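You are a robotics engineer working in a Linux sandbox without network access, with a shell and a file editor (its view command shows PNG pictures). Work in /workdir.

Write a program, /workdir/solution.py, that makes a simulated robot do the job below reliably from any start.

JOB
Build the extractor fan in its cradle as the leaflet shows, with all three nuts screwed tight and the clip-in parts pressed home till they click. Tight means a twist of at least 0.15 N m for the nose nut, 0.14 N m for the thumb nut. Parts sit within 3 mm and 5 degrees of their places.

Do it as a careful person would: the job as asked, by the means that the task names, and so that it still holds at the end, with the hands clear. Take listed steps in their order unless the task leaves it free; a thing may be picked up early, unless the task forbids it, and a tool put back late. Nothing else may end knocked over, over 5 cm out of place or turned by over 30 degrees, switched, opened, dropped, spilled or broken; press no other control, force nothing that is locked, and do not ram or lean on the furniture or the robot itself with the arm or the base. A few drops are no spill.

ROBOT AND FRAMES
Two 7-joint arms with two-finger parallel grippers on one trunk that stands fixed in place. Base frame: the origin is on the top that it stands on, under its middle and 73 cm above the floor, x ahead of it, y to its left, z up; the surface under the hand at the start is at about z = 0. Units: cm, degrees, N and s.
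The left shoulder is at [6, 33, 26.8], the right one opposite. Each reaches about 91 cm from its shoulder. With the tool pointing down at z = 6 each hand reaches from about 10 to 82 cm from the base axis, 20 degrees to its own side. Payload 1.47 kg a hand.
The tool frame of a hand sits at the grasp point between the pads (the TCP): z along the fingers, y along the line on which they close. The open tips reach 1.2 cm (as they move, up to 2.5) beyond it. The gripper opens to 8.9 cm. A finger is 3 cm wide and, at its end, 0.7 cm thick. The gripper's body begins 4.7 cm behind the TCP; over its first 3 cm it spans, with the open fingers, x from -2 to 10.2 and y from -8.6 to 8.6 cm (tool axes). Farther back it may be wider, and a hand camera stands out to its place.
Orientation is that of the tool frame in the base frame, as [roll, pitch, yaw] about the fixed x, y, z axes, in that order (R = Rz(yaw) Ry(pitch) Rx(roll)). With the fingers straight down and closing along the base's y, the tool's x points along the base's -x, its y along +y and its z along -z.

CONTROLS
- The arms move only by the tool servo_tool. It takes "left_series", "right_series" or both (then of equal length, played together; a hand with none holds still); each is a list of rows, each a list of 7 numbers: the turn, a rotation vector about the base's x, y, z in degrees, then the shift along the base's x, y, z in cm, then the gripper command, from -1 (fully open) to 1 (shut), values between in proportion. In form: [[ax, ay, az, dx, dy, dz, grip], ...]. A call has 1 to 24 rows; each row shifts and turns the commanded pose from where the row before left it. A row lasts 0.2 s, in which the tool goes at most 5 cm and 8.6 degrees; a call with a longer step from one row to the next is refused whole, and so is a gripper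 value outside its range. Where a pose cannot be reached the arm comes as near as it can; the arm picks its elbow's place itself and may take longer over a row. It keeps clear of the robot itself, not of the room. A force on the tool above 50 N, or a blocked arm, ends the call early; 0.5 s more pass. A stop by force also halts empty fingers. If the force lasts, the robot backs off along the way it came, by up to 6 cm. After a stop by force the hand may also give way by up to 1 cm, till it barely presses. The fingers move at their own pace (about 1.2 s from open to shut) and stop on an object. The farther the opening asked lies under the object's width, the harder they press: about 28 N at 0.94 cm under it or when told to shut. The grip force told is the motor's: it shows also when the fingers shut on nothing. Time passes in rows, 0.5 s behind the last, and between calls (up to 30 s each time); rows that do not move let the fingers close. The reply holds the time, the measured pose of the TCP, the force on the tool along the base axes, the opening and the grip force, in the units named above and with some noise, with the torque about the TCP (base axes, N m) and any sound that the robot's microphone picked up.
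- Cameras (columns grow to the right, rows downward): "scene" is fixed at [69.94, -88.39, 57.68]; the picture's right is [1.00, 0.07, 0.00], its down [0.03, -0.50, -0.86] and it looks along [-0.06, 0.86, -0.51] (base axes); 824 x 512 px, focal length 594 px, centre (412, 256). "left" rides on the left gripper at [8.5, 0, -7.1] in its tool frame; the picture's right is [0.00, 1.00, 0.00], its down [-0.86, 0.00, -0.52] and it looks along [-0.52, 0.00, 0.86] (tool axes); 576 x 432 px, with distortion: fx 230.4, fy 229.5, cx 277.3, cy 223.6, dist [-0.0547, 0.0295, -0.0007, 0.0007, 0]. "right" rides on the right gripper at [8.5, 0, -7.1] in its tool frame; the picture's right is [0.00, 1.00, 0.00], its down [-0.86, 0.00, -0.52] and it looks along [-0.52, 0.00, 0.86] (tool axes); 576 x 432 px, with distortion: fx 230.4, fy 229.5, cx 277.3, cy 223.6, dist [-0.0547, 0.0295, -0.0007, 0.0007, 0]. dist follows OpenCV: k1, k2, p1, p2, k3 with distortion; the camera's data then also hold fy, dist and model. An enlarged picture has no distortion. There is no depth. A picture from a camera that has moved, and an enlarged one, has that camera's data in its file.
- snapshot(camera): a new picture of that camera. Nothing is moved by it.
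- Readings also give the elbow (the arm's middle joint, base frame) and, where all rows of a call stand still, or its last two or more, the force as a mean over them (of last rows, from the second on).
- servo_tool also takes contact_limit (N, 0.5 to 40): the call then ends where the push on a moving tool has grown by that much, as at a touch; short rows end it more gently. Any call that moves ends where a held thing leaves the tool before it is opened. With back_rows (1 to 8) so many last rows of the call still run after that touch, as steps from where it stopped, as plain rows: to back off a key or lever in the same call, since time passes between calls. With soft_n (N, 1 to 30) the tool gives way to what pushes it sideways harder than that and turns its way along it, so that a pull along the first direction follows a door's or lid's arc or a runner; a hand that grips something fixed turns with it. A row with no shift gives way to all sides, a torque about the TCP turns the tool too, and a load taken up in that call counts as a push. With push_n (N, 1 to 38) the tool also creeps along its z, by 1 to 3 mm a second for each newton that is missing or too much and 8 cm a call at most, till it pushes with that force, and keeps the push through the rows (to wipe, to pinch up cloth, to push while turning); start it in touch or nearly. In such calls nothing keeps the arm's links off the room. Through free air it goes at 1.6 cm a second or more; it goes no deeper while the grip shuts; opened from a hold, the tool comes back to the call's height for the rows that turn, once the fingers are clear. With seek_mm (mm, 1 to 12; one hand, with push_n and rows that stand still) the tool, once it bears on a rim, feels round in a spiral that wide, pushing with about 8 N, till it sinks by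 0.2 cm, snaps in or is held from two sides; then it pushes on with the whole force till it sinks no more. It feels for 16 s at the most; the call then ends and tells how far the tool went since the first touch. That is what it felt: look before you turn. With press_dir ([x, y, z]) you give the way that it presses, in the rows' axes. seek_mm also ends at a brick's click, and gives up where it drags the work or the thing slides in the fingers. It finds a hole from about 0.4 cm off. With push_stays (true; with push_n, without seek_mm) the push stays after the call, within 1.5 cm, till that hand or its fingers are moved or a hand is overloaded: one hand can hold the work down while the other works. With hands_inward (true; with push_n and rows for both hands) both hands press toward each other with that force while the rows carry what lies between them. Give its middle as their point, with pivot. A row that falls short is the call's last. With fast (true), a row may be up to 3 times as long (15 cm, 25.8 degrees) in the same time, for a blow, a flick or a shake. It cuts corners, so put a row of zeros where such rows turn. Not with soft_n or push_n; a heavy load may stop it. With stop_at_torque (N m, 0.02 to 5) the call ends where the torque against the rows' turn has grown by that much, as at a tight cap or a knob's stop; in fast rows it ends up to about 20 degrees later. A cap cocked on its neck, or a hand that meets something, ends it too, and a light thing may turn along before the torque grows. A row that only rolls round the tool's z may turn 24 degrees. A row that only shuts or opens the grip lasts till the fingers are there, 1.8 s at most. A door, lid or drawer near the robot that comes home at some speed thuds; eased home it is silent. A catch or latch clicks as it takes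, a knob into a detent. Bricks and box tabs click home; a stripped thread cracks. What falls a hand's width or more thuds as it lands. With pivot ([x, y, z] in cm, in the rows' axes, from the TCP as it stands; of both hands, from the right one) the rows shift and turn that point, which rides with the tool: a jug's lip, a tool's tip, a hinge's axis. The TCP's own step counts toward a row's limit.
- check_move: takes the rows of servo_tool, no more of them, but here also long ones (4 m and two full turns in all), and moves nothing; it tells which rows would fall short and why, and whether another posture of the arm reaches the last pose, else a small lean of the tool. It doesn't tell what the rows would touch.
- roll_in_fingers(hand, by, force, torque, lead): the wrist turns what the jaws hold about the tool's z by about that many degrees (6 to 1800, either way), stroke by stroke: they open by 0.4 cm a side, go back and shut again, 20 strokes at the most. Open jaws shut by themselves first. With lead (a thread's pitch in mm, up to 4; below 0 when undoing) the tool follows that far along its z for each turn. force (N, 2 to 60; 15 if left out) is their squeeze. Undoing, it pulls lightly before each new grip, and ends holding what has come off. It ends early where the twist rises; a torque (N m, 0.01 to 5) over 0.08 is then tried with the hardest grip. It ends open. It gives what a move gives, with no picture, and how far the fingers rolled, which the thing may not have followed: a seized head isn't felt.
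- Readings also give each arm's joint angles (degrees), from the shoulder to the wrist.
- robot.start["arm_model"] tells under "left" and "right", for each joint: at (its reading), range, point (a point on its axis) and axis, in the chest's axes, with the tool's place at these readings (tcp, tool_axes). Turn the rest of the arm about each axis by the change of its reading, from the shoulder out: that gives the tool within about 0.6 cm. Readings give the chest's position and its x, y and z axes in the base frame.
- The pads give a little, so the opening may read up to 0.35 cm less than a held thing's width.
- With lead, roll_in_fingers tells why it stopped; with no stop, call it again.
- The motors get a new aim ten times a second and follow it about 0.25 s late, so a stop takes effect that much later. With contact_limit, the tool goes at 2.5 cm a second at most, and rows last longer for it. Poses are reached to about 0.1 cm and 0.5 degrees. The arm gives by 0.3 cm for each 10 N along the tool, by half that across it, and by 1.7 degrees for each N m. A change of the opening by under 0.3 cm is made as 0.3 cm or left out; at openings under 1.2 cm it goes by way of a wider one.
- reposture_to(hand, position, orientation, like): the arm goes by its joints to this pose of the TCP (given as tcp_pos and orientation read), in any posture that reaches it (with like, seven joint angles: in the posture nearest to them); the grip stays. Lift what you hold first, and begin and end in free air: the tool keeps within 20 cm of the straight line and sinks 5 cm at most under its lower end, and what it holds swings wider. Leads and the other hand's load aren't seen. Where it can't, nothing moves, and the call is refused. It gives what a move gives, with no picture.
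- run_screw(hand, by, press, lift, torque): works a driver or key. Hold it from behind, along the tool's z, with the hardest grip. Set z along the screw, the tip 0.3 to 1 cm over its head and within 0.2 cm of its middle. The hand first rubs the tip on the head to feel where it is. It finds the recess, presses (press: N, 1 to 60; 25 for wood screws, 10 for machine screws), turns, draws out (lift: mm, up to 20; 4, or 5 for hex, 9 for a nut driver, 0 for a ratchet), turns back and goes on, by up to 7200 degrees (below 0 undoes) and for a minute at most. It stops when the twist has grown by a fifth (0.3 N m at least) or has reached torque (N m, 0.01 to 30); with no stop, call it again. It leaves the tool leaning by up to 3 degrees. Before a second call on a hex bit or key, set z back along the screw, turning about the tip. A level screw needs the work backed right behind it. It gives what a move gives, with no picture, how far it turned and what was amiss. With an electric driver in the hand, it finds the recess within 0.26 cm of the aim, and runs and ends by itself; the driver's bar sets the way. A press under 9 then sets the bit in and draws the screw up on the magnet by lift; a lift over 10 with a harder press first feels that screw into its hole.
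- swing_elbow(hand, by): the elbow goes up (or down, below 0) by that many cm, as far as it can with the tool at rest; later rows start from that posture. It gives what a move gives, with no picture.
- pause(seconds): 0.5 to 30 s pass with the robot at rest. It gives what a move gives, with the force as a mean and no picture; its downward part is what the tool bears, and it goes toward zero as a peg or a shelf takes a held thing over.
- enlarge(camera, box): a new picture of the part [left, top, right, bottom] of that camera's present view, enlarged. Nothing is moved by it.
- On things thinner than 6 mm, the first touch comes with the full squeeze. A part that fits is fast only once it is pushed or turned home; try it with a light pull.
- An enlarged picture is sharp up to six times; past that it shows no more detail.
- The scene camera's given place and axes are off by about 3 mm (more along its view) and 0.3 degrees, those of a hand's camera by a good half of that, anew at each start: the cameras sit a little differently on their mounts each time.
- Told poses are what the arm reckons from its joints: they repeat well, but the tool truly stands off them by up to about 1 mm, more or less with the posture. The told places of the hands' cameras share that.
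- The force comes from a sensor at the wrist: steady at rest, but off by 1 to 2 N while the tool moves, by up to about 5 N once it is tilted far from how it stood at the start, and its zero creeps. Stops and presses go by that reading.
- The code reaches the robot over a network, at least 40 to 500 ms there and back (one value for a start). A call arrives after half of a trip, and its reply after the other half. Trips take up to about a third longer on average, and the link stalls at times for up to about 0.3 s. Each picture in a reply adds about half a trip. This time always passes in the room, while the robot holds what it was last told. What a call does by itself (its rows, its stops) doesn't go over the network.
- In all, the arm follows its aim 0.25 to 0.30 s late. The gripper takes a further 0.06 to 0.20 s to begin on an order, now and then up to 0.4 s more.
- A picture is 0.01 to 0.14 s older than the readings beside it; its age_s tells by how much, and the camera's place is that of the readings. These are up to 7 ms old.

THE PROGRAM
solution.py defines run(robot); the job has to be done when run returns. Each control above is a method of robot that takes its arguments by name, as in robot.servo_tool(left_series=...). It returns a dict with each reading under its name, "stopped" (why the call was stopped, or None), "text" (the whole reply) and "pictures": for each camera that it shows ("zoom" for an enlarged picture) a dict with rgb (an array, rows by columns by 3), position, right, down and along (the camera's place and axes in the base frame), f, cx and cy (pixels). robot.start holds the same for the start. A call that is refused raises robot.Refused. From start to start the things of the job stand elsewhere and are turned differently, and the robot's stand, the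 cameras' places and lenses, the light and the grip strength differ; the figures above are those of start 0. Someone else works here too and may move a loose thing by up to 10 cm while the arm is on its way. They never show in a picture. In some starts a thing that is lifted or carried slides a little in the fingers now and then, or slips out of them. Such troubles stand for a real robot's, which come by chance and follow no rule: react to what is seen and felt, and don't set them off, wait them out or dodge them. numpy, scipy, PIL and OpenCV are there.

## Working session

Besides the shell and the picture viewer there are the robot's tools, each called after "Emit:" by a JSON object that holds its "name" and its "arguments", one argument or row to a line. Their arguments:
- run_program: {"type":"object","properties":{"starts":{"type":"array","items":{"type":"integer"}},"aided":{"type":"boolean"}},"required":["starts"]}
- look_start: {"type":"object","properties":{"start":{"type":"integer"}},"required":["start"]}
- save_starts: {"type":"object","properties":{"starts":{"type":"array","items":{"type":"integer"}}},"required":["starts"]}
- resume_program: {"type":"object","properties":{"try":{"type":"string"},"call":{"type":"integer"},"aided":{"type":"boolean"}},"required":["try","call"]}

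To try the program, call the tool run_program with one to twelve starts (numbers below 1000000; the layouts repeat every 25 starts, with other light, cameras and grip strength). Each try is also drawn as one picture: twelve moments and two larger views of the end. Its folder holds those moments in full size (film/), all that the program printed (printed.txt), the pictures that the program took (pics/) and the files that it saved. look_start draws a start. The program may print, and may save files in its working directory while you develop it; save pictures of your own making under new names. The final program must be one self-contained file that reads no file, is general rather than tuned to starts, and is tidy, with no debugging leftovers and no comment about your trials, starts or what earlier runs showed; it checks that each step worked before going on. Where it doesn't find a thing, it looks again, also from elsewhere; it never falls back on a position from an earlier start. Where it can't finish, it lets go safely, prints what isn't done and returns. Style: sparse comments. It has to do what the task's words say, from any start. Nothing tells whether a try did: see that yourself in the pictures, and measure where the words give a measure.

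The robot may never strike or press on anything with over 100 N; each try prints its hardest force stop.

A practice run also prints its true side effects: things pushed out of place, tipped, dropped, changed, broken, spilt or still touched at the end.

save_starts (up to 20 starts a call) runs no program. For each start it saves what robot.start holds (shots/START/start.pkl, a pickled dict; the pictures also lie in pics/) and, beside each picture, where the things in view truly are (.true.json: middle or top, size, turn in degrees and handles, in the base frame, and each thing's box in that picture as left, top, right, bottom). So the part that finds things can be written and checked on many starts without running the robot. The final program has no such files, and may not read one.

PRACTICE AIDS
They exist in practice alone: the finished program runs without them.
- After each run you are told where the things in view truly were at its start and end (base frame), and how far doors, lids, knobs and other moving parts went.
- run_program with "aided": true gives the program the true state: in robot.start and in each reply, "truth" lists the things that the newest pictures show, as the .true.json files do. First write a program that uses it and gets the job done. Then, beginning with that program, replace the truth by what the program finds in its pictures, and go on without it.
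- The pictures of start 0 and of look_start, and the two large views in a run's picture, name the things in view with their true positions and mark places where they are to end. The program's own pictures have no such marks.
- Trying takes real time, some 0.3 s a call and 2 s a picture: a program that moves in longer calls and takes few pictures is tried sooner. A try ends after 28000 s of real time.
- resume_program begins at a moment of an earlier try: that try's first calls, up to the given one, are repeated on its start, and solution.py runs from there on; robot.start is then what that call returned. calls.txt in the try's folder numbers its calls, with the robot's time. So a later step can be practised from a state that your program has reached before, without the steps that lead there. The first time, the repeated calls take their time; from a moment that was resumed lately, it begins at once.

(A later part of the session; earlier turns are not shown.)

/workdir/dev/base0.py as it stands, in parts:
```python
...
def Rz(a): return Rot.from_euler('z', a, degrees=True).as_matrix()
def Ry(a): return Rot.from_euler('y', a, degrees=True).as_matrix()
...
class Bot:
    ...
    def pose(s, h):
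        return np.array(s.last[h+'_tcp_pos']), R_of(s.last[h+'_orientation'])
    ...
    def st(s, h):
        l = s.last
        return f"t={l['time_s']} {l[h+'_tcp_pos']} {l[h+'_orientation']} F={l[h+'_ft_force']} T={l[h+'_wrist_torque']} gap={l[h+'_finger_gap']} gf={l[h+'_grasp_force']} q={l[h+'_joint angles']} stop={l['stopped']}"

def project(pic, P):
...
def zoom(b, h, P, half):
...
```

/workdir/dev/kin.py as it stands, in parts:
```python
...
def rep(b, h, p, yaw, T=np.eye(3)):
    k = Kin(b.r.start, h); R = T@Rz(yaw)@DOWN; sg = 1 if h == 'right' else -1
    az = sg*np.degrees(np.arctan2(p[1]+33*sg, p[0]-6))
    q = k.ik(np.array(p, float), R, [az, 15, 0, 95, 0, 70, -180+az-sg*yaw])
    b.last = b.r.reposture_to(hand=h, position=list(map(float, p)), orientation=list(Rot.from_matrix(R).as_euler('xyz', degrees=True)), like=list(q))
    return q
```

View /tmp/m.png

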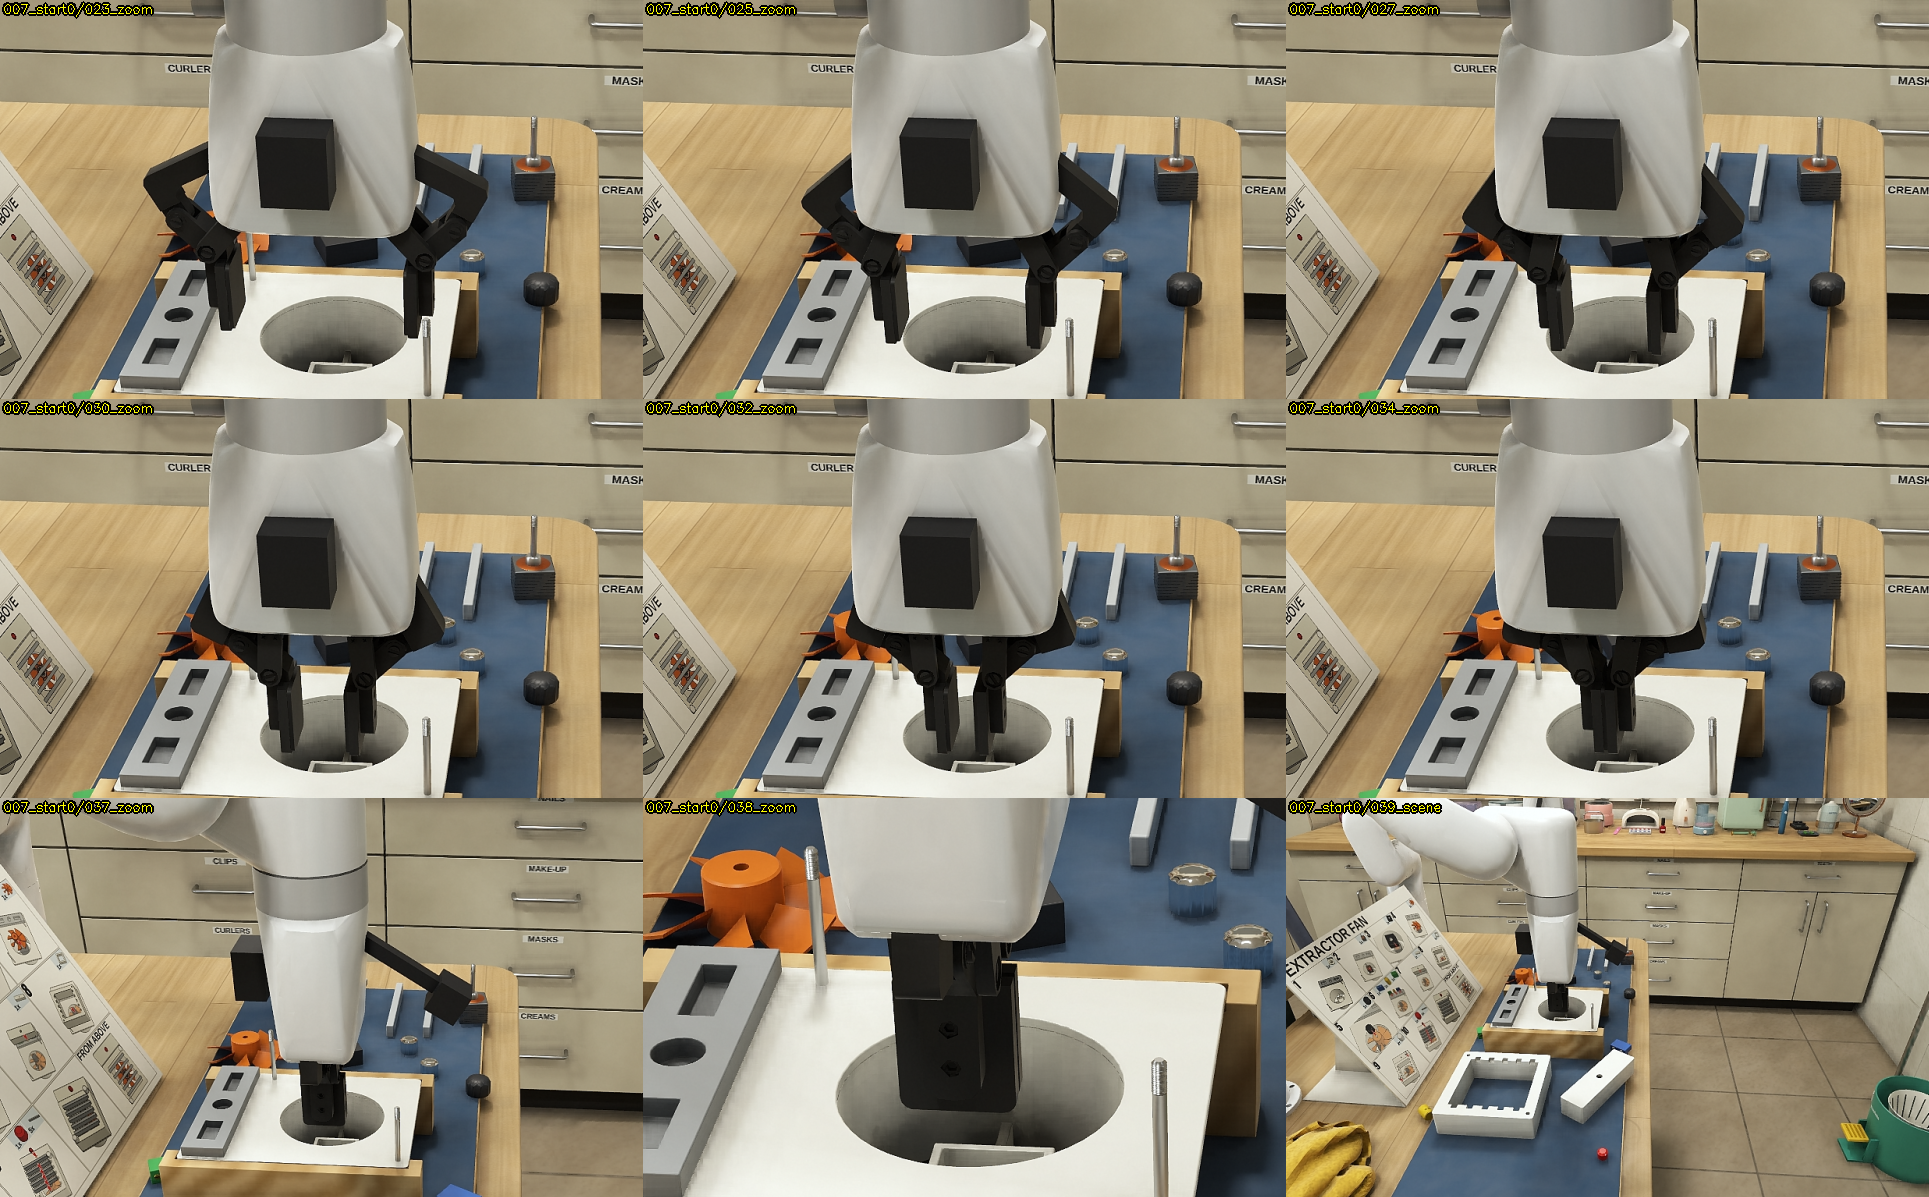

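```bash
cd /workdir/dev && cat > tools.py <<'EOF'
exec(open('/workdir/dev/base0.py').read())
import json
def loadpic(f):
    c = json.load(open(f.replace('.png', '.json'))); c['rgb'] = cv2.imread(f)[:, :, ::-1].copy(); return c
def rectify(pic, O, U, V, ur, vr, ppc, grid=1.0, gain=1.0):
    us = np.arange(ur[0], ur[1], 1/ppc); vs = np.arange(vr[0], vr[1], 1/ppc)
    uu, vv = np.meshgrid(us, vs)
    P = np.array(O)+uu.reshape(-1, 1)*np.array(U)+vv.reshape(-1, 1)*np.array(V)
    m = project(pic, P).astype(np.float32).reshape(len(vs), len(us), 2)-0.5
    im = cv2.remap(np.ascontiguousarray(pic['rgb'][:, :, ::-1]), m[..., 0], m[..., 1], cv2.INTER_CUBIC)
    if gain != 1: im = (255*(im/255.)**(1/gain)).astype(np.uint8)
    if grid:
        o = im.copy()
        for u in np.arange(np.ceil(ur[0]/grid)*grid, ur[1], grid):
            x = int(round((u-ur[0])*ppc)); cv2.line(o, (x, 0), (x, im.shape[0]), (0, 0, 255), 1); cv2.putText(im, f'{u:g}', (x+2, 10), 0, 0.36, (255, 0, 255), 1)
        for v in np.arange(np.ceil(vr[0]/grid)*grid, vr[1], grid):
            y = int(round((v-vr[0])*ppc)); cv2.line(o, (0, y), (im.shape[1], y), (0, 0, 255), 1); cv2.putText(im, f'{v:g}', (1, y-2), 0, 0.36, (255, 0, 255), 1)
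        im = cv2.addWeighted(im, 0.7, o, 0.3, 0)
    return im
def tile(ims, ncol, out='/tmp/m.png'):
    H = max(i.shape[0] for i in ims); W = max(i.shape[1] for i in ims)
    M = np.zeros((-(-len(ims)//ncol)*H, ncol*W, 3), np.uint8)
    for k, i in enumerate(ims):
        r, c = divmod(k, ncol); M[r*H:r*H+i.shape[0], c*W:c*W+i.shape[1]] = i
    cv2.imwrite(out, M)
EOF
python3 - <<'EOF'
exec(open('tools.py').read())
log=pickle.load(open('../runs/007_start0/log.pkl','rb'))
ims=[]
for i in (0,2,3,5):
    pic,(p,R),g=log[i]
    ims.append(rectify(pic,p-1.5*R[:,0],R[:,1],R[:,2],(-9.5,9.5),(-11,3.5),32,gain=2))
pic,(p,R),g=log[6]
ims.append(rectify(pic,p,R[:,0],R[:,2],(-8,12),(-19,3.5),30,gain=2)[:, :, :][0:720])
ims[-1]=rectify(pic,p,R[:,0],R[:,2],(-8,12),(-18,3.5),22,gain=2)
pic,(p,R),g=log[7]
ims.append(rectify(pic,p+0.7*R[:,1],R[:,0],R[:,2],(-3,3),(-3,3),77,gain=2,grid=0.5))
tile(ims,3)
EOF
```

```text
(no output)
```

View /tmp/m.png

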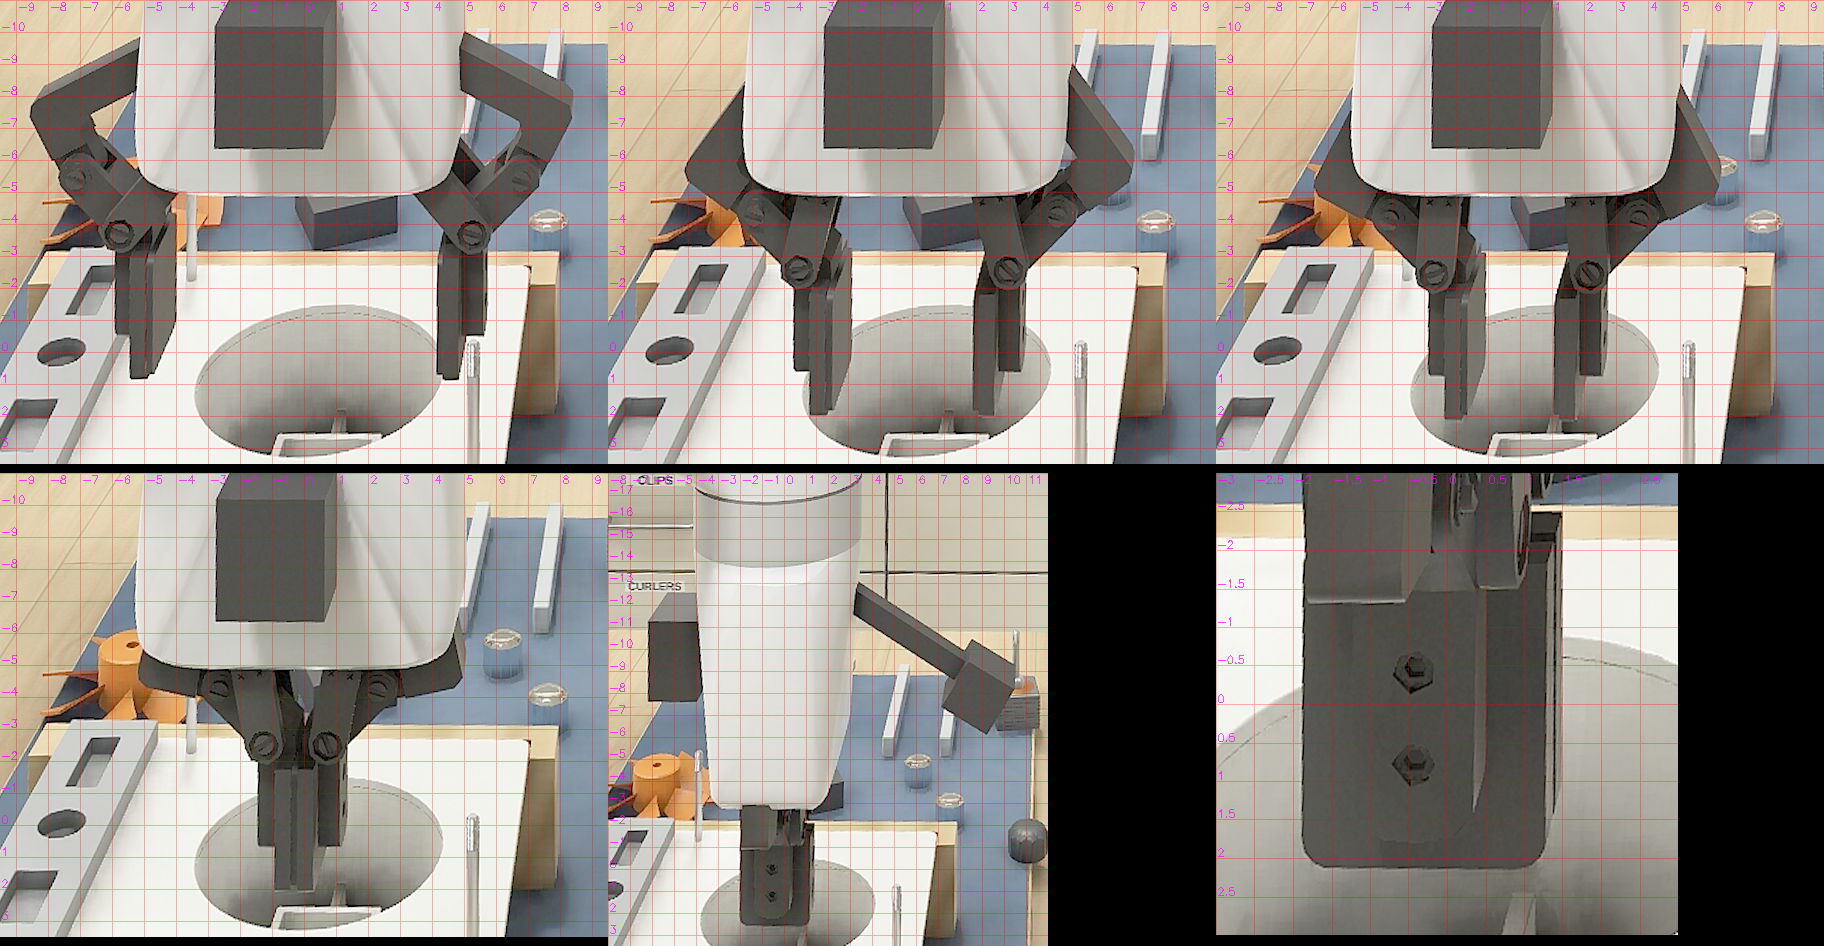

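```bash
cd /workdir/dev && cat >> tools.py <<'EOF'
def ray(pic, u, v):
    d = np.array(pic['right'])*(u-pic['cx'])/pic['f']+np.array(pic['down'])*(v-pic['cy'])/pic.get('fy',pic['f'])+np.array(pic['along'])
    return np.array(pic['position']), d/np.linalg.norm(d)
def tri(*obs):
    A = np.zeros((3, 3)); b = np.zeros(3)
    for pic, u, v in obs:
        c, d = ray(pic, u, v); M = np.eye(3)-np.outer(d, d); A += M; b += M@c
    P = np.linalg.solve(A, b)
    return np.round(P, 2), [np.round(np.linalg.norm(project(p, P)[0]-[u, v]), 1) for p, u, v in obs]
EOF
python3 - <<'EOF'
exec(open('tools.py').read())
log=pickle.load(open('../runs/006_start0/log.pkl','rb'))
A=[l[2] for l in log if l[1]=='all']; D=[l[2] for l in log if l[1]=='duct']
s=1/0.85
def P(pic,x,y,c,r): return (pic,(x-490*c)*s,(y-370*r)*s)
print('stud A top',tri(P(A[0],1368,483,2,1),P(A[1],115,835,0,2),P(A[2],1112,1060,2,2)))
print('stud A base',tri(P(A[0],1339,467,2,1),P(A[1],141,824,0,2),P(A[2],1128,1015,2,2)))
print('stud B top',tri(P(A[0],1099,728,2,1),P(A[1],389,1088,0,2),P(A[2],1407,786,2,2)))
print('pocket corner',tri(P(D[0],635,455,1,1),P(D[1],1604,657,3,1),P(D[2],825,1046,1,2)))
print('pocket corner',tri(P(D[0],783,603,1,1),P(D[1],1750,514,3,1),P(D[2],680,905,1,2)))
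print('board corner',tri(P(A[1],33,808,0,2),P(A[2],1122,1087,2,2)))
print('plate corner',tri(P(A[0],1331,689,2,1),P(A[1],419,801,0,2),P(A[2],1081,760,2,2)))
EOF
```

```text
stud A top (array([48.54, -0.85, 13.1 ]), [np.float64(1.6), np.float64(2.4), np.float64(1.3)])
stud A base (array([48.54, -0.85,  8.17]), [np.float64(2.7), np.float64(1.5), np.float64(3.1)])
stud B top (array([ 62.12, -14.32,  13.06]), [np.float64(1.1), np.float64(1.5), np.float64(1.6)])
pocket corner (array([53.39, -9.61,  4.87]), [np.float64(3.5), np.float64(5.0), np.float64(1.7)])
pocket corner (array([57.51, -5.5 ,  4.82]), [np.float64(3.4), np.float64(1.7), np.float64(3.1)])
board corner (array([ 4.343e+01, -2.000e-02,  9.070e+00]), [np.float64(1.4), np.float64(1.1)])
plate corner (array([63.11,  0.25,  7.92]), [np.float64(0.7), np.float64(2.4), np.float64(2.5)])
```

```bash
cd /workdir/dev && python3 - <<'EOF'
exec(open('tools.py').read())
log=pickle.load(open('../runs/006_start0/log.pkl','rb'))
A=[l[2] for l in log if l[1]=='all']; D=[l[2] for l in log if l[1]=='duct']
O=np.array([55.35,-7.58,0]); X=np.array([1.,0,0]); Y=np.array([0,1.,0]); Z=np.array([0,0,1.])
F=[l[2] for l in log if l[1]=='front frame'][0]
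ims=[rectify(A[1],O+8*Z,Y,X,(-10,10),(-15,10),32),rectify(F,np.array([47.3,-29.5,5.6]),Y,X,(-9,9),(-9,9),40)]
b=loadpic('../runs/004_start0/pics/009_zoom.png'); a=loadpic('../runs/004_start0/pics/007_zoom.png')
im2=np.vstack([rectify(b,O+9*Z,Y,X,(-8.5,1.5),(-13.5,-7.5),65,0.5),rectify(a,O+9*Z,Y,X,(-1.5,8.5),(-13.5,-7.5),65,0.5)])
tile([ims[0],ims[1],im2],3)
EOF
```

```text
(no output)
```

View /tmp/m.png

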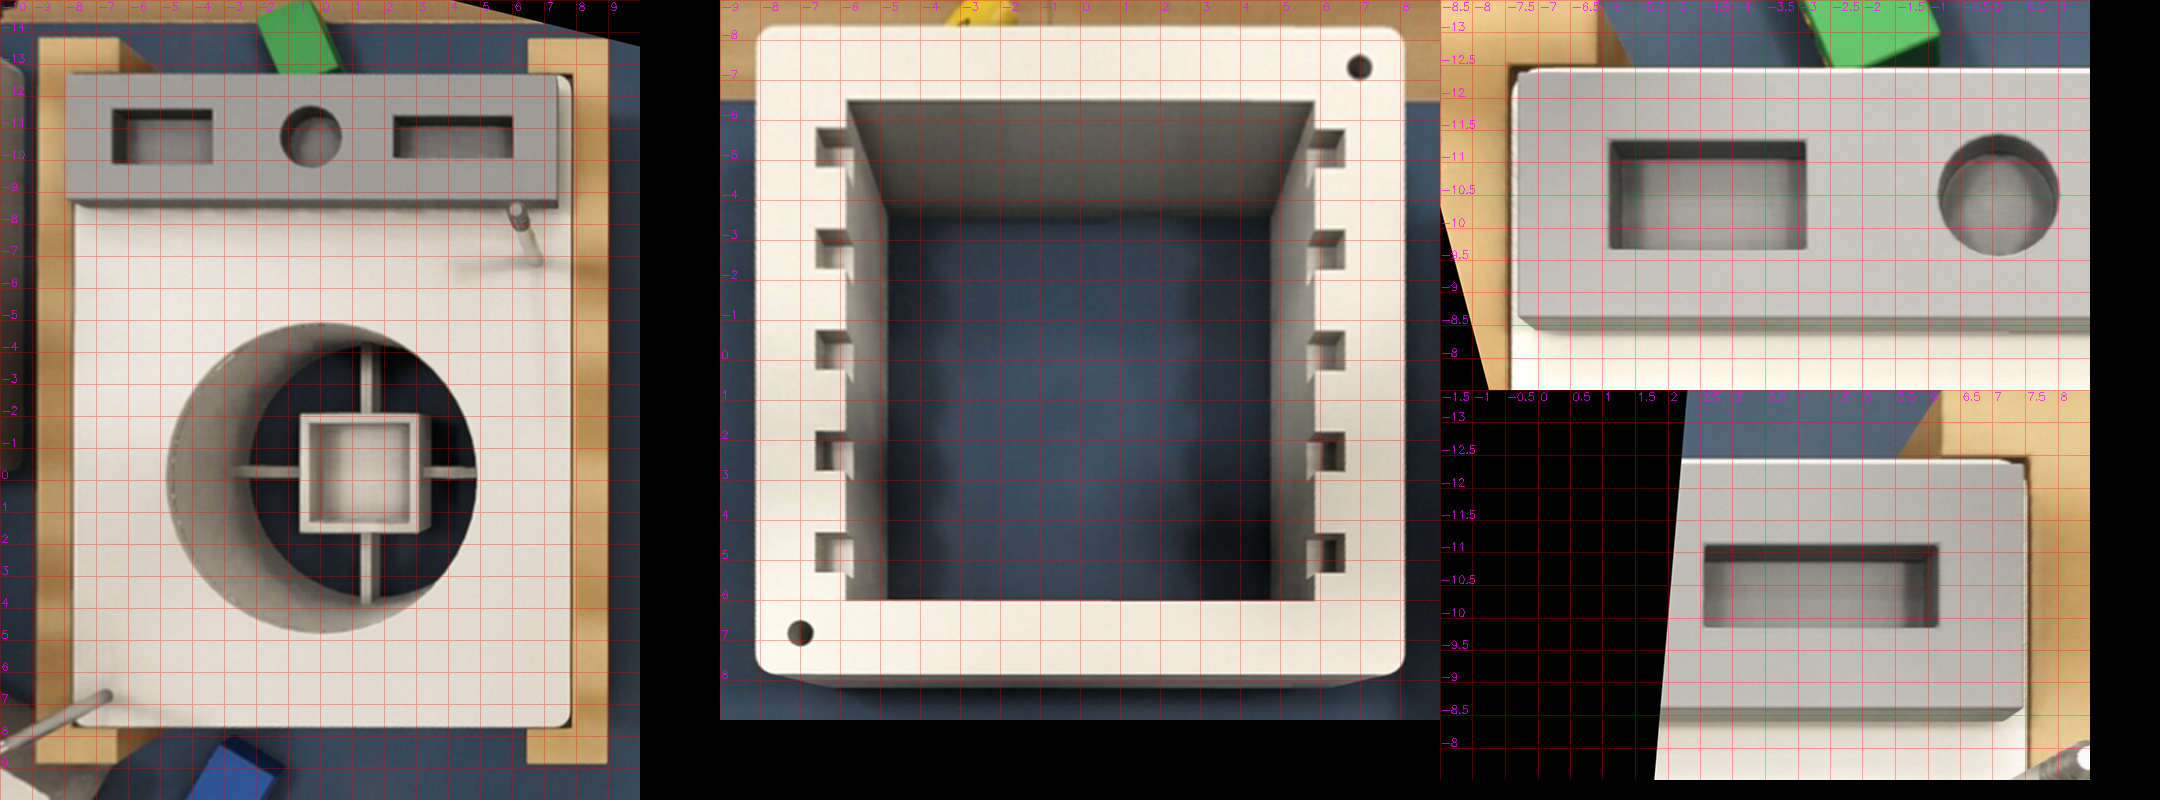

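```bash
cd /workdir/dev && cat > geo.py <<'EOF'
import numpy as np
import cv2
from scipy.spatial.transform import Rotation

X, Y, Z = np.eye(3)
DOWN = np.diag([-1.0, 1.0, -1.0])


def turn(axis, degrees):
    return Rotation.from_rotvec(np.radians(degrees) * np.asarray(axis, float)).as_matrix()


def unit(v):
    return v / np.maximum(np.linalg.norm(v, axis=-1, keepdims=True), 1e-9)


def angle(a, b):
    return float(np.degrees(np.arccos(np.clip(unit(a) @ unit(b), -1, 1))))


def wrap(a, period=360.0):
    return (a + period / 2) % period - period / 2


class Pose:
    def __init__(self, p=(0, 0, 0), R=np.eye(3)):
        self.p, self.R = np.array(p, float), np.array(R, float)

    def __call__(self, points):
        return np.asarray(points, float) @ self.R.T + self.p

    def __mul__(self, other):
        return Pose(self(other.p), self.R @ other.R)

    def local(self, points):
        return (np.asarray(points, float) - self.p) @ self.R

    def inv(self):
        return Pose(-self.p @ self.R, self.R.T)

    def shifted(self, by):
        return Pose(self.p + by, self.R)

    def nudged(self, step):
        return Pose(self.p + step[:3], Rotation.from_rotvec(step[3:]).as_matrix() @ self.R)

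    @property
    def yaw(self):
        return float(np.degrees(np.arctan2(self.R[1, 0] - self.R[0, 1], self.R[0, 0] + self.R[1, 1])))

    @property
    def tilt(self):
        return angle(self.R[:, 2], Z)


def box(hx, hy, z0, z1, x=0.0, y=0.0, cut=False, bevel=0.0, edges=True):
    return dict(round=False, half=np.array([hx, hy, (z1 - z0) / 2]), mid=np.array([x, y, (z0 + z1) / 2]),
                cut=cut, bevel=bevel, edges=edges)


def rod(r, z0, z1, x=0.0, y=0.0, **more):
    return dict(box(r, r, z0, z1, x, y, **more), round=True)


class Shape:
    """Boxes and upright cylinders, added or cut in turn, with sample points along the resulting edges."""

    def __init__(self, *solids, step=0.2):
        self.solids = solids
        parts = [self._edges(s, step) for s in solids if s['edges']]
        self.point, self.along, self.out, self.radius, self.smooth, self.owner = (
            np.concatenate(a) for a in zip(*[p + (np.full(len(p[0]), i),) for i, p in enumerate(parts)]))

    def inside(self, P):
        result = np.zeros(P.shape[:-1], bool)
        for s in self.solids:
            d = np.abs(P - s['mid'])
            hit = d[..., 2] < s['half'][2]
            if s['round']:
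                hit &= d[..., 0] ** 2 + d[..., 1] ** 2 < s['half'][0] ** 2
            else:
                hit &= (d[..., 0] < s['half'][0]) & (d[..., 1] < s['half'][1])
            result = result & ~hit if s['cut'] else result | hit
        return result

    def _edges(self, s, step):
        half, rows, sides = s['half'], [], []

        def spread(h):
            h = max(h - 1.5 * s['bevel'], 0.01)
            n = max(2, int(round(2 * h / step)))
            return (np.arange(n) + 0.5) * 2 * h / n - h
        if s['round']:
            n = max(12, int(2 * np.pi * half[0] / step))
            for a in np.arange(n) * 2 * np.pi / n:
                e = np.array([np.cos(a), np.sin(a), 0])
                rows += [(e * half[0] + k * half[2] * Z, np.cross(Z, e), e, Z) for k in (-1, 1)]
            if not s['cut']:
                sides = [z for z in spread(half[2]) if not self.inside(s['mid'] + [half[0] + 0.03, 0, z])]
        else:
            for i in range(3):
                t, a, b = np.roll(np.eye(3), -i, 0)
                rows += [(t * u + (a * j + b * k) * half, t, a, b)
                         for j in (-1, 1) for k in (-1, 1) for u in spread(half[i])]
        p, t, a, b = (np.array(v) for v in zip(*rows))
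        p = p + s['mid']
        quads = np.stack([a + b, a - b, b - a, -a - b], 1)
        filled = self.inside(p[:, None] + 0.02 * quads)
        keep = filled.sum(1) == 1
        out = -unit((quads * filled[..., None]).sum(1))[keep]
        p, t, r = p[keep] - out * s['bevel'] * 2 ** 0.5, t[keep], np.full(keep.sum(), s['bevel'])
        if sides:
            c = np.repeat(s['mid'] + np.outer(sides, Z), 2, 0)
            p, t, r = np.r_[p, c], np.r_[t, np.tile(Z, (len(c), 1))], np.r_[r, np.full(len(c), half[0])]
            out = np.r_[out, np.tile([X, -X], (len(sides), 1))]
        return p, t, out, r, np.arange(len(p)) >= keep.sum()

    def seen_from(self, eye):
        """Edge points, their normals across the line of sight, and which are outline or in view."""
        normal = unit(np.cross(self.along, self.point - eye))
        lean = (normal * self.out).sum(1)
        normal *= np.where(lean < 0, -1, 1)[:, None]
        outline = self.smooth | (np.abs(lean) > 0.707)
        point = self.point + self.radius[:, None] * np.where(outline[:, None], normal, self.out)
        lift = np.where(self.smooth[:, None], normal, self.out) * (0.02 + 0.42 * self.radius * ~self.smooth)[:, None]
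        sight = unit(eye - point)
        hidden = self.inside((point + lift)[:, None] + sight[:, None] * RAY_STEPS[:, None]).any(1)
        steep = np.abs((sight * self.along).sum(1)) > 0.95
        return point, normal, outline, ~hidden & ~steep


RAY_STEPS = 0.06 * np.arange(1, 19) ** 1.7


class View:
    def __init__(self, picture, tool=None):
        self.rgb = picture['rgb']
        self.image = self.rgb.astype(np.float32)
        axes = np.array([picture[k] for k in ('right', 'down', 'along')], float).T
        self.told = self.cam = Pose(picture['position'], Rotation.from_matrix(axes).as_matrix())
        self.f = np.array([picture['f'], picture.get('fy') or picture['f']])
        self.centre = np.array([picture['cx'], picture['cy']]) - 0.5
        self.dist = picture.get('dist')
        self.tool = tool

    def correct(self, fix):
        self.cam = self.told * Pose().nudged(fix)
        return self

    def project(self, P):
        q = self.cam.local(P)
        xy = q[..., :2] / np.maximum(q[..., 2:], 0.5)
        if self.dist is not None:
            k1, k2, p1, p2, _ = self.dist
            x, y = xy[..., 0], xy[..., 1]
            r2 = x * x + y * y
            g = 1 + k1 * r2 + k2 * r2 * r2
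            xy = np.stack([x * g + 2 * p1 * x * y + p2 * (r2 + 2 * x * x),
                           y * g + 2 * p2 * x * y + p1 * (r2 + 2 * y * y)], -1)
        return xy * self.f + self.centre

    def covers(self, uv, margin=2):
        return ((uv > margin) & (uv < np.array(self.rgb.shape[1::-1]) - 1 - margin)).all(-1)

    def sample(self, image, uv):
        uv = uv.astype(np.float32)
        return cv2.remap(image, uv[..., 0], uv[..., 1], cv2.INTER_LINEAR, borderMode=cv2.BORDER_REPLICATE)


def edge_offsets(shape, pose, view, reach, hides=None):
    """For each visible edge point: how far along its normal the picture shows the edge, and how clearly."""
    point, normal, outline, shown = shape.seen_from(pose.local(view.cam.p))
    P, N, T = pose(point), normal @ pose.R.T, shape.along @ pose.R.T
    shown &= view.covers(view.project(P), 4)
    if hides is not None:
        shown[shown] = ~hides(view, P[shown])
    index = np.flatnonzero(shown)
    if len(index) < 4:
        return np.zeros((0, 3)), np.zeros((0, 3)), np.zeros(0), np.zeros(0), index[:0]
    P, N, T = P[index], N[index], T[index]
    pixel = np.median(view.cam.local(P)[:, 2]) / view.f[0]
    ds = max(0.6 * pixel, reach / 10)
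    n = max(4, int(np.ceil(reach / ds))) + 2
    line = P[:, None] + N[:, None] * (np.arange(-n, n + 1) * ds)[:, None]
    profile = sum(view.sample(view.image, view.project(line + T[:, None] * k * pixel)) for k in (-2, -1, 0, 1, 2)) / 5
    profile = np.log(profile + 25)
    slope = np.linalg.norm(profile[:, 3:] + profile[:, 2:-1] - profile[:, 1:-2] - profile[:, :-3], axis=2)
    s = (np.arange(slope.shape[1]) - n + 1.5) * ds
    peak = (slope[:, 1:-1] >= slope[:, 2:]) & (slope[:, 1:-1] > slope[:, :-2])
    merit = np.minimum(slope[:, 1:-1], 0.5 + 0.1 * slope[:, 1:-1]) * np.exp(-0.5 * (s[1:-1] / (0.6 * n * ds)) ** 2) * peak
    k, rows = merit.argmax(1) + 1, np.arange(len(P))
    a, b, c = slope[rows, k - 1], slope[rows, k], slope[rows, k + 1]
    offset = s[k] + ds * np.clip(0.5 * (a - c) / np.minimum(a - 2 * b + c, -1e-6), -0.5, 0.5)
    clear = np.clip((b - 0.04) / 0.15, 0, 1) * peak.any(1)
    return P, N, offset, clear, index
EOF
cat > fitdim.py <<'EOF'
exec(open('/workdir/dev/tools.py').read())
exec(open('/workdir/dev/geo.py').read())
def draw(shape, pose, view, hides=None, reach=None, im=None):
    im = view.rgb[:, :, ::-1].copy() if im is None else im
    P, N, d, w, idx = edge_offsets(shape, pose, view, reach or 0.1, hides)
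    for p, dd, ww in zip(view.project(P), d, w):
        col = (0, 255, 0) if ww > 0.3 and abs(dd) < 0.04 else (0, 0, 255)
        cv2.circle(im, (int(round(p[0]*16)), int(round(p[1]*16))), 14, col, -1, cv2.LINE_AA, 4)
    return im
def bundle(items, dims, free, fixes, reaches=(0.5,0.3,0.2,0.1,0.06,0.04,0.04), view_sigma=0.02, fix_free=True, verbose=True):
    """items: dicts make(dims)->Shape, pose, views[(View, fixkey)], prior(6) sigma around pose0"""
    keys = list(fixes); nf = 6*len(keys); nd = len(free); ni = 6*len(items)
    allv = []
    for it in items:
        it.setdefault('pose0', it['pose'])
        for v, k in it['views']:
            if v not in allv: allv.append(v)
    for v in allv:
        if not hasattr(v, 'off'): v.off = np.zeros(3)
    n = nf+nd+ni+3*len(allv)
    for reach in reaches:
        H = np.zeros((n, n)); g = np.zeros(n); st = []
        for ii, it in enumerate(items):
            sh = it['make'](dims); alt = {}
            for j, name in enumerate(free):
                for eps in (1e-3, -1e-3):
                    s2 = it['make']({**dims, name: dims[name]+eps})
                    if len(s2.point) == len(sh.point) and np.abs(s2.point-sh.point).max() < 0.05:
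                        if np.abs(s2.point-sh.point).max()+np.abs(s2.radius-sh.radius).max() > 0: alt[j] = (s2, eps)
                        break
            for v, k in it['views']:
                v.correct(fixes[k]); v.cam = v.cam.shifted(v.off)
                P, N, d, w, idx = edge_offsets(sh, it['pose'], v, reach, it.get('hides'))
                if not len(P): continue
                J = np.zeros((len(P), n)); a = 6*keys.index(k)
                J[:, a:a+3] = -N@v.cam.R; J[:, a+3:a+6] = -np.cross(P-v.cam.p, N)@v.cam.R
                eye = it['pose'].local(v.cam.p); p0 = sh.seen_from(eye)[0][idx]
                for j, (s2, eps) in alt.items():
                    J[:, nf+j] = np.clip((((s2.seen_from(eye)[0][idx]-p0)@it['pose'].R.T)*N).sum(1)/eps, -3, 3)
                a = nf+nd+6*ii; J[:, a:a+3] = N; J[:, a+3:a+6] = np.cross(P-it['pose'].p, N)
                a = nf+nd+ni+3*allv.index(v); J[:, a:a+3] = -N
                ww = w/(1+(d/(reach*0.4))**2)**2/0.05**2
                H += J.T@(J*ww[:, None]); g += J.T@(ww*d); st.append((np.median(np.abs(d[w > 0.3])), np.mean((w > 0.3) & (np.abs(d) < 0.04))))
            a = nf+nd+6*ii; sg = np.array(it.get('prior', [5, 5, 5, 1, 1, 1.]))
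            e = np.r_[it['pose0'].p-it['pose'].p, Rotation.from_matrix(it['pose0'].R@it['pose'].R.T).as_rotvec()]
            H[range(a, a+6), range(a, a+6)] += 1/sg**2; g[a:a+6] += e/sg**2
        for i, k in enumerate(keys):
            sg = np.array([.2, .2, .2, .003, .003, .003])*(1 if fix_free else 1e-4); a = 6*i
            H[range(a, a+6), range(a, a+6)] += 1/sg**2; g[a:a+6] -= fixes[k]/sg**2*fix_free
        H[range(nf, nf+nd), range(nf, nf+nd)] += 1/(0.3*reach)**2
        for i, v in enumerate(allv):
            a = nf+nd+ni+3*i; H[range(a, a+3), range(a, a+3)] += 1/view_sigma**2; g[a:a+3] -= v.off/view_sigma**2
        x = np.linalg.solve(H, g)
        for i, k in enumerate(keys): fixes[k] = fixes[k]+x[6*i:6*i+6]
        for j, name in enumerate(free): dims[name] += x[nf+j]
        for ii, it in enumerate(items): it['pose'] = it['pose'].nudged(x[nf+nd+6*ii:nf+nd+6*ii+6])
        for i, v in enumerate(allv): v.off = v.off+x[nf+nd+ni+3*i:nf+nd+ni+3*i+3]
    if verbose:
        print('res', np.round(np.mean(st, 0), 3), {k: round(float(dims[k]), 3) for k in free})
        for k in keys: print('fix', k, np.round(fixes[k][:3], 3), np.round(np.degrees(fixes[k][3:]), 3))
        for it in items: print('pose', np.round(it['pose'].p, 3), np.round(Rotation.from_matrix(it['pose'].R).as_euler('xyz', degrees=True), 2))
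    return allv
EOF
cat > e4.py <<'EOF'
def look_pose(P, yaw, dist, tilt=0):
    T = Rz(yaw) @ Ry(tilt) @ Rz(-yaw); R = T @ Rz(yaw) @ DOWN
    al = R @ np.array([-0.52, 0, 0.854])
    return np.array(P) - al*dist - R @ np.array([8.5, 0, -7.1]), T
def run(robot):
    b = Bot(robot); log = []
    def see(h, name, P, half, yaw, dist, tilt=0):
        p, T = look_pose(P, yaw, dist, tilt)
        if p[2] < 19: 
            print('low', name, p); 
        try: rep(b, h, p, yaw, T)
        except robot.Refused as e: print('refused', name, yaw, e); return
        z = zoom(b, h, P, half); log.append((h, name, z, b.pose(h)))
    T = {t['name']: t['centre'] for t in robot.start['truth']}
    rep(b, 'left', [42, 45, 32], 60)
    H = [53, -7.5, 7.4]
    for yaw, tilt, d in ((-20, 10, 28), (-80, 25, 25), (-130, -10, 30), (-180, 10, 26), (-230, 30, 24), (-280, 0, 30)):
        see('right', 'housing', H, 11, yaw, d, tilt)
    for yaw, tilt, d in ((-20, 10, 28), (-140, 10, 28), (-260, 10, 28)):
        see('right', 'front frame', T['front frame'], 11, yaw, d, tilt)
        see('right', 'wiring cover', T['wiring cover'], 9, yaw, d, tilt)
    rep(b, 'right', [42, -45, 32], -60)
    for yaw, tilt, d in ((20, 10, 28), (80, 25, 25), (130, -10, 30), (180, 10, 26), (230, 30, 24), (280, 0, 30)):
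        see('left', 'housing', H, 11, yaw, d, tilt)
    for yaw, tilt, d in ((20, -5, 28), (110, 5, 28), (260, -5, 28)):
        for n in ('fan motor', 'nose nut', 'thumb nut', 'motor hood', 'impeller', 'grille slat'):
            see('left', n, T[n], {'fan motor': 4.5, 'impeller': 5.5, 'motor hood': 3.5, 'grille slat': 8}.get(n, 2), yaw, d, tilt)
    pickle.dump(log, open('log.pkl', 'wb'))
EOF
cat base0.py kin.py e4.py > ../solution.py
```

```text
(no output)
```

Emit:
{"name": "run_program", "arguments": {
  "starts": [0],
  "aided": true
}}

```text
start 0: the program crashed; ended at 53 s after 30 calls; force stops 0; side effects: none; picture: runs/008_start0/film.png
truly, at the start (base frame, cm): fan motor middle [67.7, 27.2, 4.9], turned 98.0 degrees; impeller middle [41.5, 14.4, 2.6], turned 9.0 degrees; front frame middle [47.3, -29.5, 3.4], turned 90.0 degrees; motor hood middle [52.5, 14.9, 2.2], turned 24.0 degrees; nose nut middle [69.0, 8.3, 2.2], turned 140.0 degrees; terminal block middle [39.1, -10.1, 2.0], turned 23.0 degrees; capacitor middle [35.6, -32.7, 0.9], turned 48.0 degrees; timer module middle [67.8, -13.0, 1.8], turned -31.0 degrees; wiring cover middle [64.6, -25.8, 3.0], turned -121.0 degrees; pilot lens middle [66.3, -40.5, 2.0], turned -75.0 degrees; thumb nut middle [63.3, 12.0, 2.1], turned 90.0 degrees; thumb nut middle [60.5, 17.4, 2.1], turned 105.0 degrees; grille slat middle [62.3, 27.5, 2.0], turned 90.0 degrees; grille slat middle [57.8, 27.5, 2.0], turned 90.0 degrees; grille slat middle [51.7, 30.3, 1.7], turned -96.0 degrees; grille slat middle [48.8, 27.5, 2.0], turned 90.0 degrees
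truly, at the end (base frame, cm): fan motor middle [67.7, 27.2, 4.9], turned 98.0 degrees; impeller middle [41.5, 14.4, 2.6], turned 9.0 degrees; front frame middle [47.3, -29.5, 3.4], turned 90.0 degrees; motor hood middle [52.5, 14.9, 2.2], turned 24.0 degrees; nose nut middle [69.0, 8.3, 2.2], turned 140.0 degrees; terminal block middle [39.1, -10.1, 2.0], turned 23.0 degrees; capacitor middle [35.6, -32.7, 0.9], turned 48.0 degrees; timer module middle [67.8, -13.0, 1.8], turned -31.0 degrees; wiring cover middle [64.6, -25.8, 3.0], turned -121.0 degrees; pilot lens middle [66.3, -40.5, 2.0], turned -75.0 degrees; thumb nut middle [63.3, 12.0, 2.1], turned 90.0 degrees; thumb nut middle [60.5, 17.4, 2.1], turned 105.0 degrees; grille slat middle [62.3, 27.5, 2.0], turned 90.0 degrees; grille slat middle [57.8, 27.5, 2.0], turned 90.0 degrees; grille slat middle [51.7, 30.3, 1.7], turned -96.0 degrees; grille slat middle [48.8, 27.5, 2.0], turned 90.0 degrees
Traceback (most recent call last):
  File "solution.py", line 117, in run
    see('left', 'housing', H, 11, yaw, d, tilt)
    ~~~^^^^^^^^^^^^^^^^^^^^^^^^^^^^^^^^^^^^^^^^
  File "solution.py", line 104, in see
    try: rep(b, h, p, yaw, T)
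         ~~~^^^^^^^^^^^^^^^^^
  File "solution.py", line 92, in rep
    b.last = b.r.reposture_to(hand=h, position=list(map(float, p)), orientation=list(Rot.from_matrix(R).as_euler('xyz', degrees=True)), like=list(q))
                                                                                                                                             ~~~~^^^
TypeError: 'NoneType' object is not iterable
```

```bash
cd /workdir/dev && sed -i "s/except robot.Refused as e/except (robot.Refused, TypeError) as e/" e4.py && cat base0.py kin.py e4.py > ../solution.py
```

```text
(no output)
```

Emit:
{"name": "run_program", "arguments": {
  "starts": [0],
  "aided": true
}}

```text
start 0: the program ran to its end; ended at 104 s after 72 calls; force stops 0; side effects: none; picture: runs/009_start0/film.png
truly, at the start (base frame, cm): fan motor middle [67.7, 27.2, 4.9], turned 98.0 degrees; impeller middle [41.5, 14.4, 2.6], turned 9.0 degrees; front frame middle [47.3, -29.5, 3.4], turned 90.0 degrees; motor hood middle [52.5, 14.9, 2.2], turned 24.0 degrees; nose nut middle [69.0, 8.3, 2.2], turned 140.0 degrees; terminal block middle [39.1, -10.1, 2.0], turned 23.0 degrees; capacitor middle [35.6, -32.7, 0.9], turned 48.0 degrees; timer module middle [67.8, -13.0, 1.8], turned -31.0 degrees; wiring cover middle [64.6, -25.8, 3.0], turned -121.0 degrees; pilot lens middle [66.3, -40.5, 2.0], turned -75.0 degrees; thumb nut middle [63.3, 12.0, 2.1], turned 90.0 degrees; thumb nut middle [60.5, 17.4, 2.1], turned 105.0 degrees; grille slat middle [62.3, 27.5, 2.0], turned 90.0 degrees; grille slat middle [57.8, 27.5, 2.0], turned 90.0 degrees; grille slat middle [51.7, 30.3, 1.7], turned -96.0 degrees; grille slat middle [48.8, 27.5, 2.0], turned 90.0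 degrees
truly, at the end (base frame, cm): fan motor middle [67.7, 27.2, 4.9], turned 98.0 degrees; impeller middle [41.5, 14.4, 2.6], turned 9.0 degrees; front frame middle [47.3, -29.5, 3.4], turned 90.0 degrees; motor hood middle [52.5, 14.9, 2.2], turned 24.0 degrees; nose nut middle [69.0, 8.3, 2.2], turned 140.0 degrees; terminal block middle [39.1, -10.1, 2.0], turned 23.0 degrees; capacitor middle [35.6, -32.7, 0.9], turned 48.0 degrees; timer module middle [67.8, -13.0, 1.8], turned -31.0 degrees; wiring cover middle [64.6, -25.8, 3.0], turned -121.0 degrees; pilot lens middle [66.3, -40.5, 2.0], turned -75.0 degrees; thumb nut middle [63.3, 12.0, 2.1], turned 90.0 degrees; thumb nut middle [60.5, 17.4, 2.1], turned 105.0 degrees; grille slat middle [62.3, 27.5, 2.0], turned 90.0 degrees; grille slat middle [57.8, 27.5, 2.0], turned 90.0 degrees; grille slat middle [51.7, 30.3, 1.7], turned -96.0 degrees; grille slat middle [48.8, 27.5, 2.0], turned 90.0 degrees
refused housing 130 'NoneType' object is not iterable
low nose nut [61.95023594  5.73409572 18.41986146]
low thumb nut [53.45023594 14.83409572 18.31986146]
low motor hood [45.45023594 12.33409572 18.41986146]
low impeller [34.45023594 11.83409572 18.81986146]
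low grille slat [41.75023594 24.93409572 18.21986146]
low nose nut [70.30274374 15.68822691 18.41986146]
low thumb nut [61.80274374 24.78822691 18.31986146]
low motor hood [53.80274374 22.28822691 18.41986146]
low impeller [42.80274374 21.78822691 18.81986146]
low grille slat [50.10274374 34.88822691 18.21986146]
```

```bash
cd /workdir/dev && cat > dims1.py <<'EOF'
exec(open('/workdir/dev/fitdim.py').read())
log=pickle.load(open('../runs/009_start0/log.pkl','rb'))
def views(name): return [(View(l[2]), l[0]) for l in log if l[1]==name]
def housing(d):
    return Shape(box((8+d['px'])/2, d['py'], -0.3, 0, x=(8-d['px'])/2+d['pdx'], edges=False),
        rod(5.3, -6, 0, edges=False),
        box(d['bx'], d['by'], 0, d['bz'], x=-d['bc'], bevel=0.03),
        box(d['tx'], d['ty'], d['sz'], 2, x=-d['sc'], y=-d['tc'], cut=True),
        box(d['mx'], d['my'], d['sz'], 2, x=-d['sc'], y=d['mc'], cut=True),
        rod(d['cr'], d['sz'], 2, x=-d['sc'], cut=True),
        rod(d['duct'], -d['dd'], 1, cut=True),
        box(d['po'], d['po'], -5.5, -d['pz'], bevel=0.03), box(d['pi'], d['pi'], -5, 0, cut=True),
        rod(d['sr'], 0, d['st'], x=-d['s'], y=d['s'], bevel=0.05), rod(d['sr'], 0, d['st'], x=d['s'], y=-d['s'], bevel=0.05), step=0.3)
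def frame(d):
    s=[box(d['fo'],d['fo'],0,4.4,bevel=0.05), box(d['fx'],d['fy'],-1,5,cut=True)]
    s+=[box(d['nw'],d['nl'],4.4-d['nd'],5,x=k*d['np'],cut=True) for k in range(-2,3)]
    s+=[rod(d['fh'],-1,5,x=k*d['fs'],y=-k*d['fs'],cut=True) for k in (-1,1)]
    return Shape(*s,step=0.3)
def cover(d):
    return Shape(box(d['cx'],d['cy'],0,3.6,bevel=0.05), rod(d['ch'],2,5,x=d['chx'],cut=True),step=0.3)
dims=dict(px=12.8,py=8,pdx=0,bx=1.95,by=7.7,bz=0.9,bc=10.75,tx=0.85,ty=1.55,sz=0.15,sc=10.75,tc=4.65,mx=0.65,my=1.85,mc=4.4,cr=0.95,duct=5,dd=5.5,po=2.2,pi=1.85,pz=3.2,sr=0.25,st=5.3,s=7,
  fo=8,fx=6.2,fy=5.8,nw=0.48,nl=6.55,nd=0.7,np=2.5,fh=0.32,fs=7,cx=2.35,cy=8,ch=0.5,chx=0)
fixes={'left':np.zeros(6),'right':np.zeros(6)}
items=[dict(make=housing,pose=Pose([55.35,-7.55,7.5]),views=views('housing')),
       dict(make=frame,pose=Pose([47.3,-29.5,1.2]),views=views('front frame')),
       dict(make=cover,pose=Pose([64.6,-25.8,1.2],turn(Z,-31)),views=views('wiring cover'))]
if __name__=='__main__':
    bundle(items,dims,[],fixes,reaches=(0.6,0.5,0.4,0.3,0.2,0.2))
    free=[k for k in dims if k not in ('px','py','pdx','sz')]
    av=bundle(items,dims,free,fixes,reaches=(0.3,0.2,0.2,0.15,0.1,0.1,0.08,0.06,0.06))
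    print(np.round([v.off for v in av],2).tolist())
    pickle.dump((dims,fixes,[i['pose'].p for i in items]),open('dims1.pkl','wb'))
    ims=[draw(it['make'](dims),it['pose'],v) for it in items for v,k in it['views']]
    tile([ims[i] for i in (0,1,4,7,11,14)],3)
EOF
python3 dims1.py
```

```text
res [0.027 0.65 ] {}
fix left [-0.185 -0.159 -0.223] [-0.187  0.237  0.018]
fix right [ 0.024 -0.132 -0.093] [ 0.115  0.092 -0.21 ]
pose [55.328 -7.533  7.096] [-0.16  0.35  0.22]
pose [ 47.4   -29.572   1.518] [-0.01 -0.17  0.15]
pose [ 64.691 -25.893   1.436] [ 1.000e-02 -2.000e-02 -3.054e+01]
res [0.019 0.721] {'bx': 1.996, 'by': 7.777, 'bz': 1.028, 'bc': 10.762, 'tx': 0.85, 'ty': 1.55, 'sc': 10.75, 'tc': 4.65, 'mx': 0.65, 'my': 1.85, 'mc': 4.4, 'cr': 0.95, 'duct': 5.0, 'dd': 5.5, 'po': 2.236, 'pi': 1.85, 'pz': 3.43, 'sr': 0.232, 'st': 5.402, 's': 7.046, 'fo': 8.091, 'fx': 6.2, 'fy': 5.8, 'nw': 0.48, 'nl': 6.55, 'nd': 0.7, 'np': 2.5, 'fh': 0.32, 'fs': 7.0, 'cx': 2.372, 'cy': 8.08, 'ch': 0.5, 'chx': 0.0}
fix left [-0.261 -0.186 -0.414] [-0.222  0.357  0.141]
fix right [ 0.09  -0.158 -0.367] [ 0.094 -0.026 -0.103]
pose [55.323 -7.532  7.131] [-0.19 -0.26  0.15]
pose [ 47.396 -29.574   1.504] [ 0.   -0.08  0.02]
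pose [ 64.69  -25.894   1.458] [-1.000e-02 -1.000e-02 -3.067e+01]
[[-0.02, -0.02, 0.0], [-0.06, 0.0, 0.0], [-0.04, 0.02, -0.0], [-0.01, 0.02, 0.0], [-0.05, -0.02, 0.02], [-0.03, -0.0, -0.01], [0.02, -0.01, 0.01], [0.07, 0.0, -0.01], [0.03, -0.0, -0.0], [0.02, -0.01, 0.01], [0.06, 0.02, -0.0], [0.02, 0.02, 0.0], [-0.01, 0.0, 0.0], [-0.01, -0.02, -0.01], [0.01, 0.01, 0.01], [0.01, -0.0, -0.0], [-0.02, -0.01, -0.01]]
```

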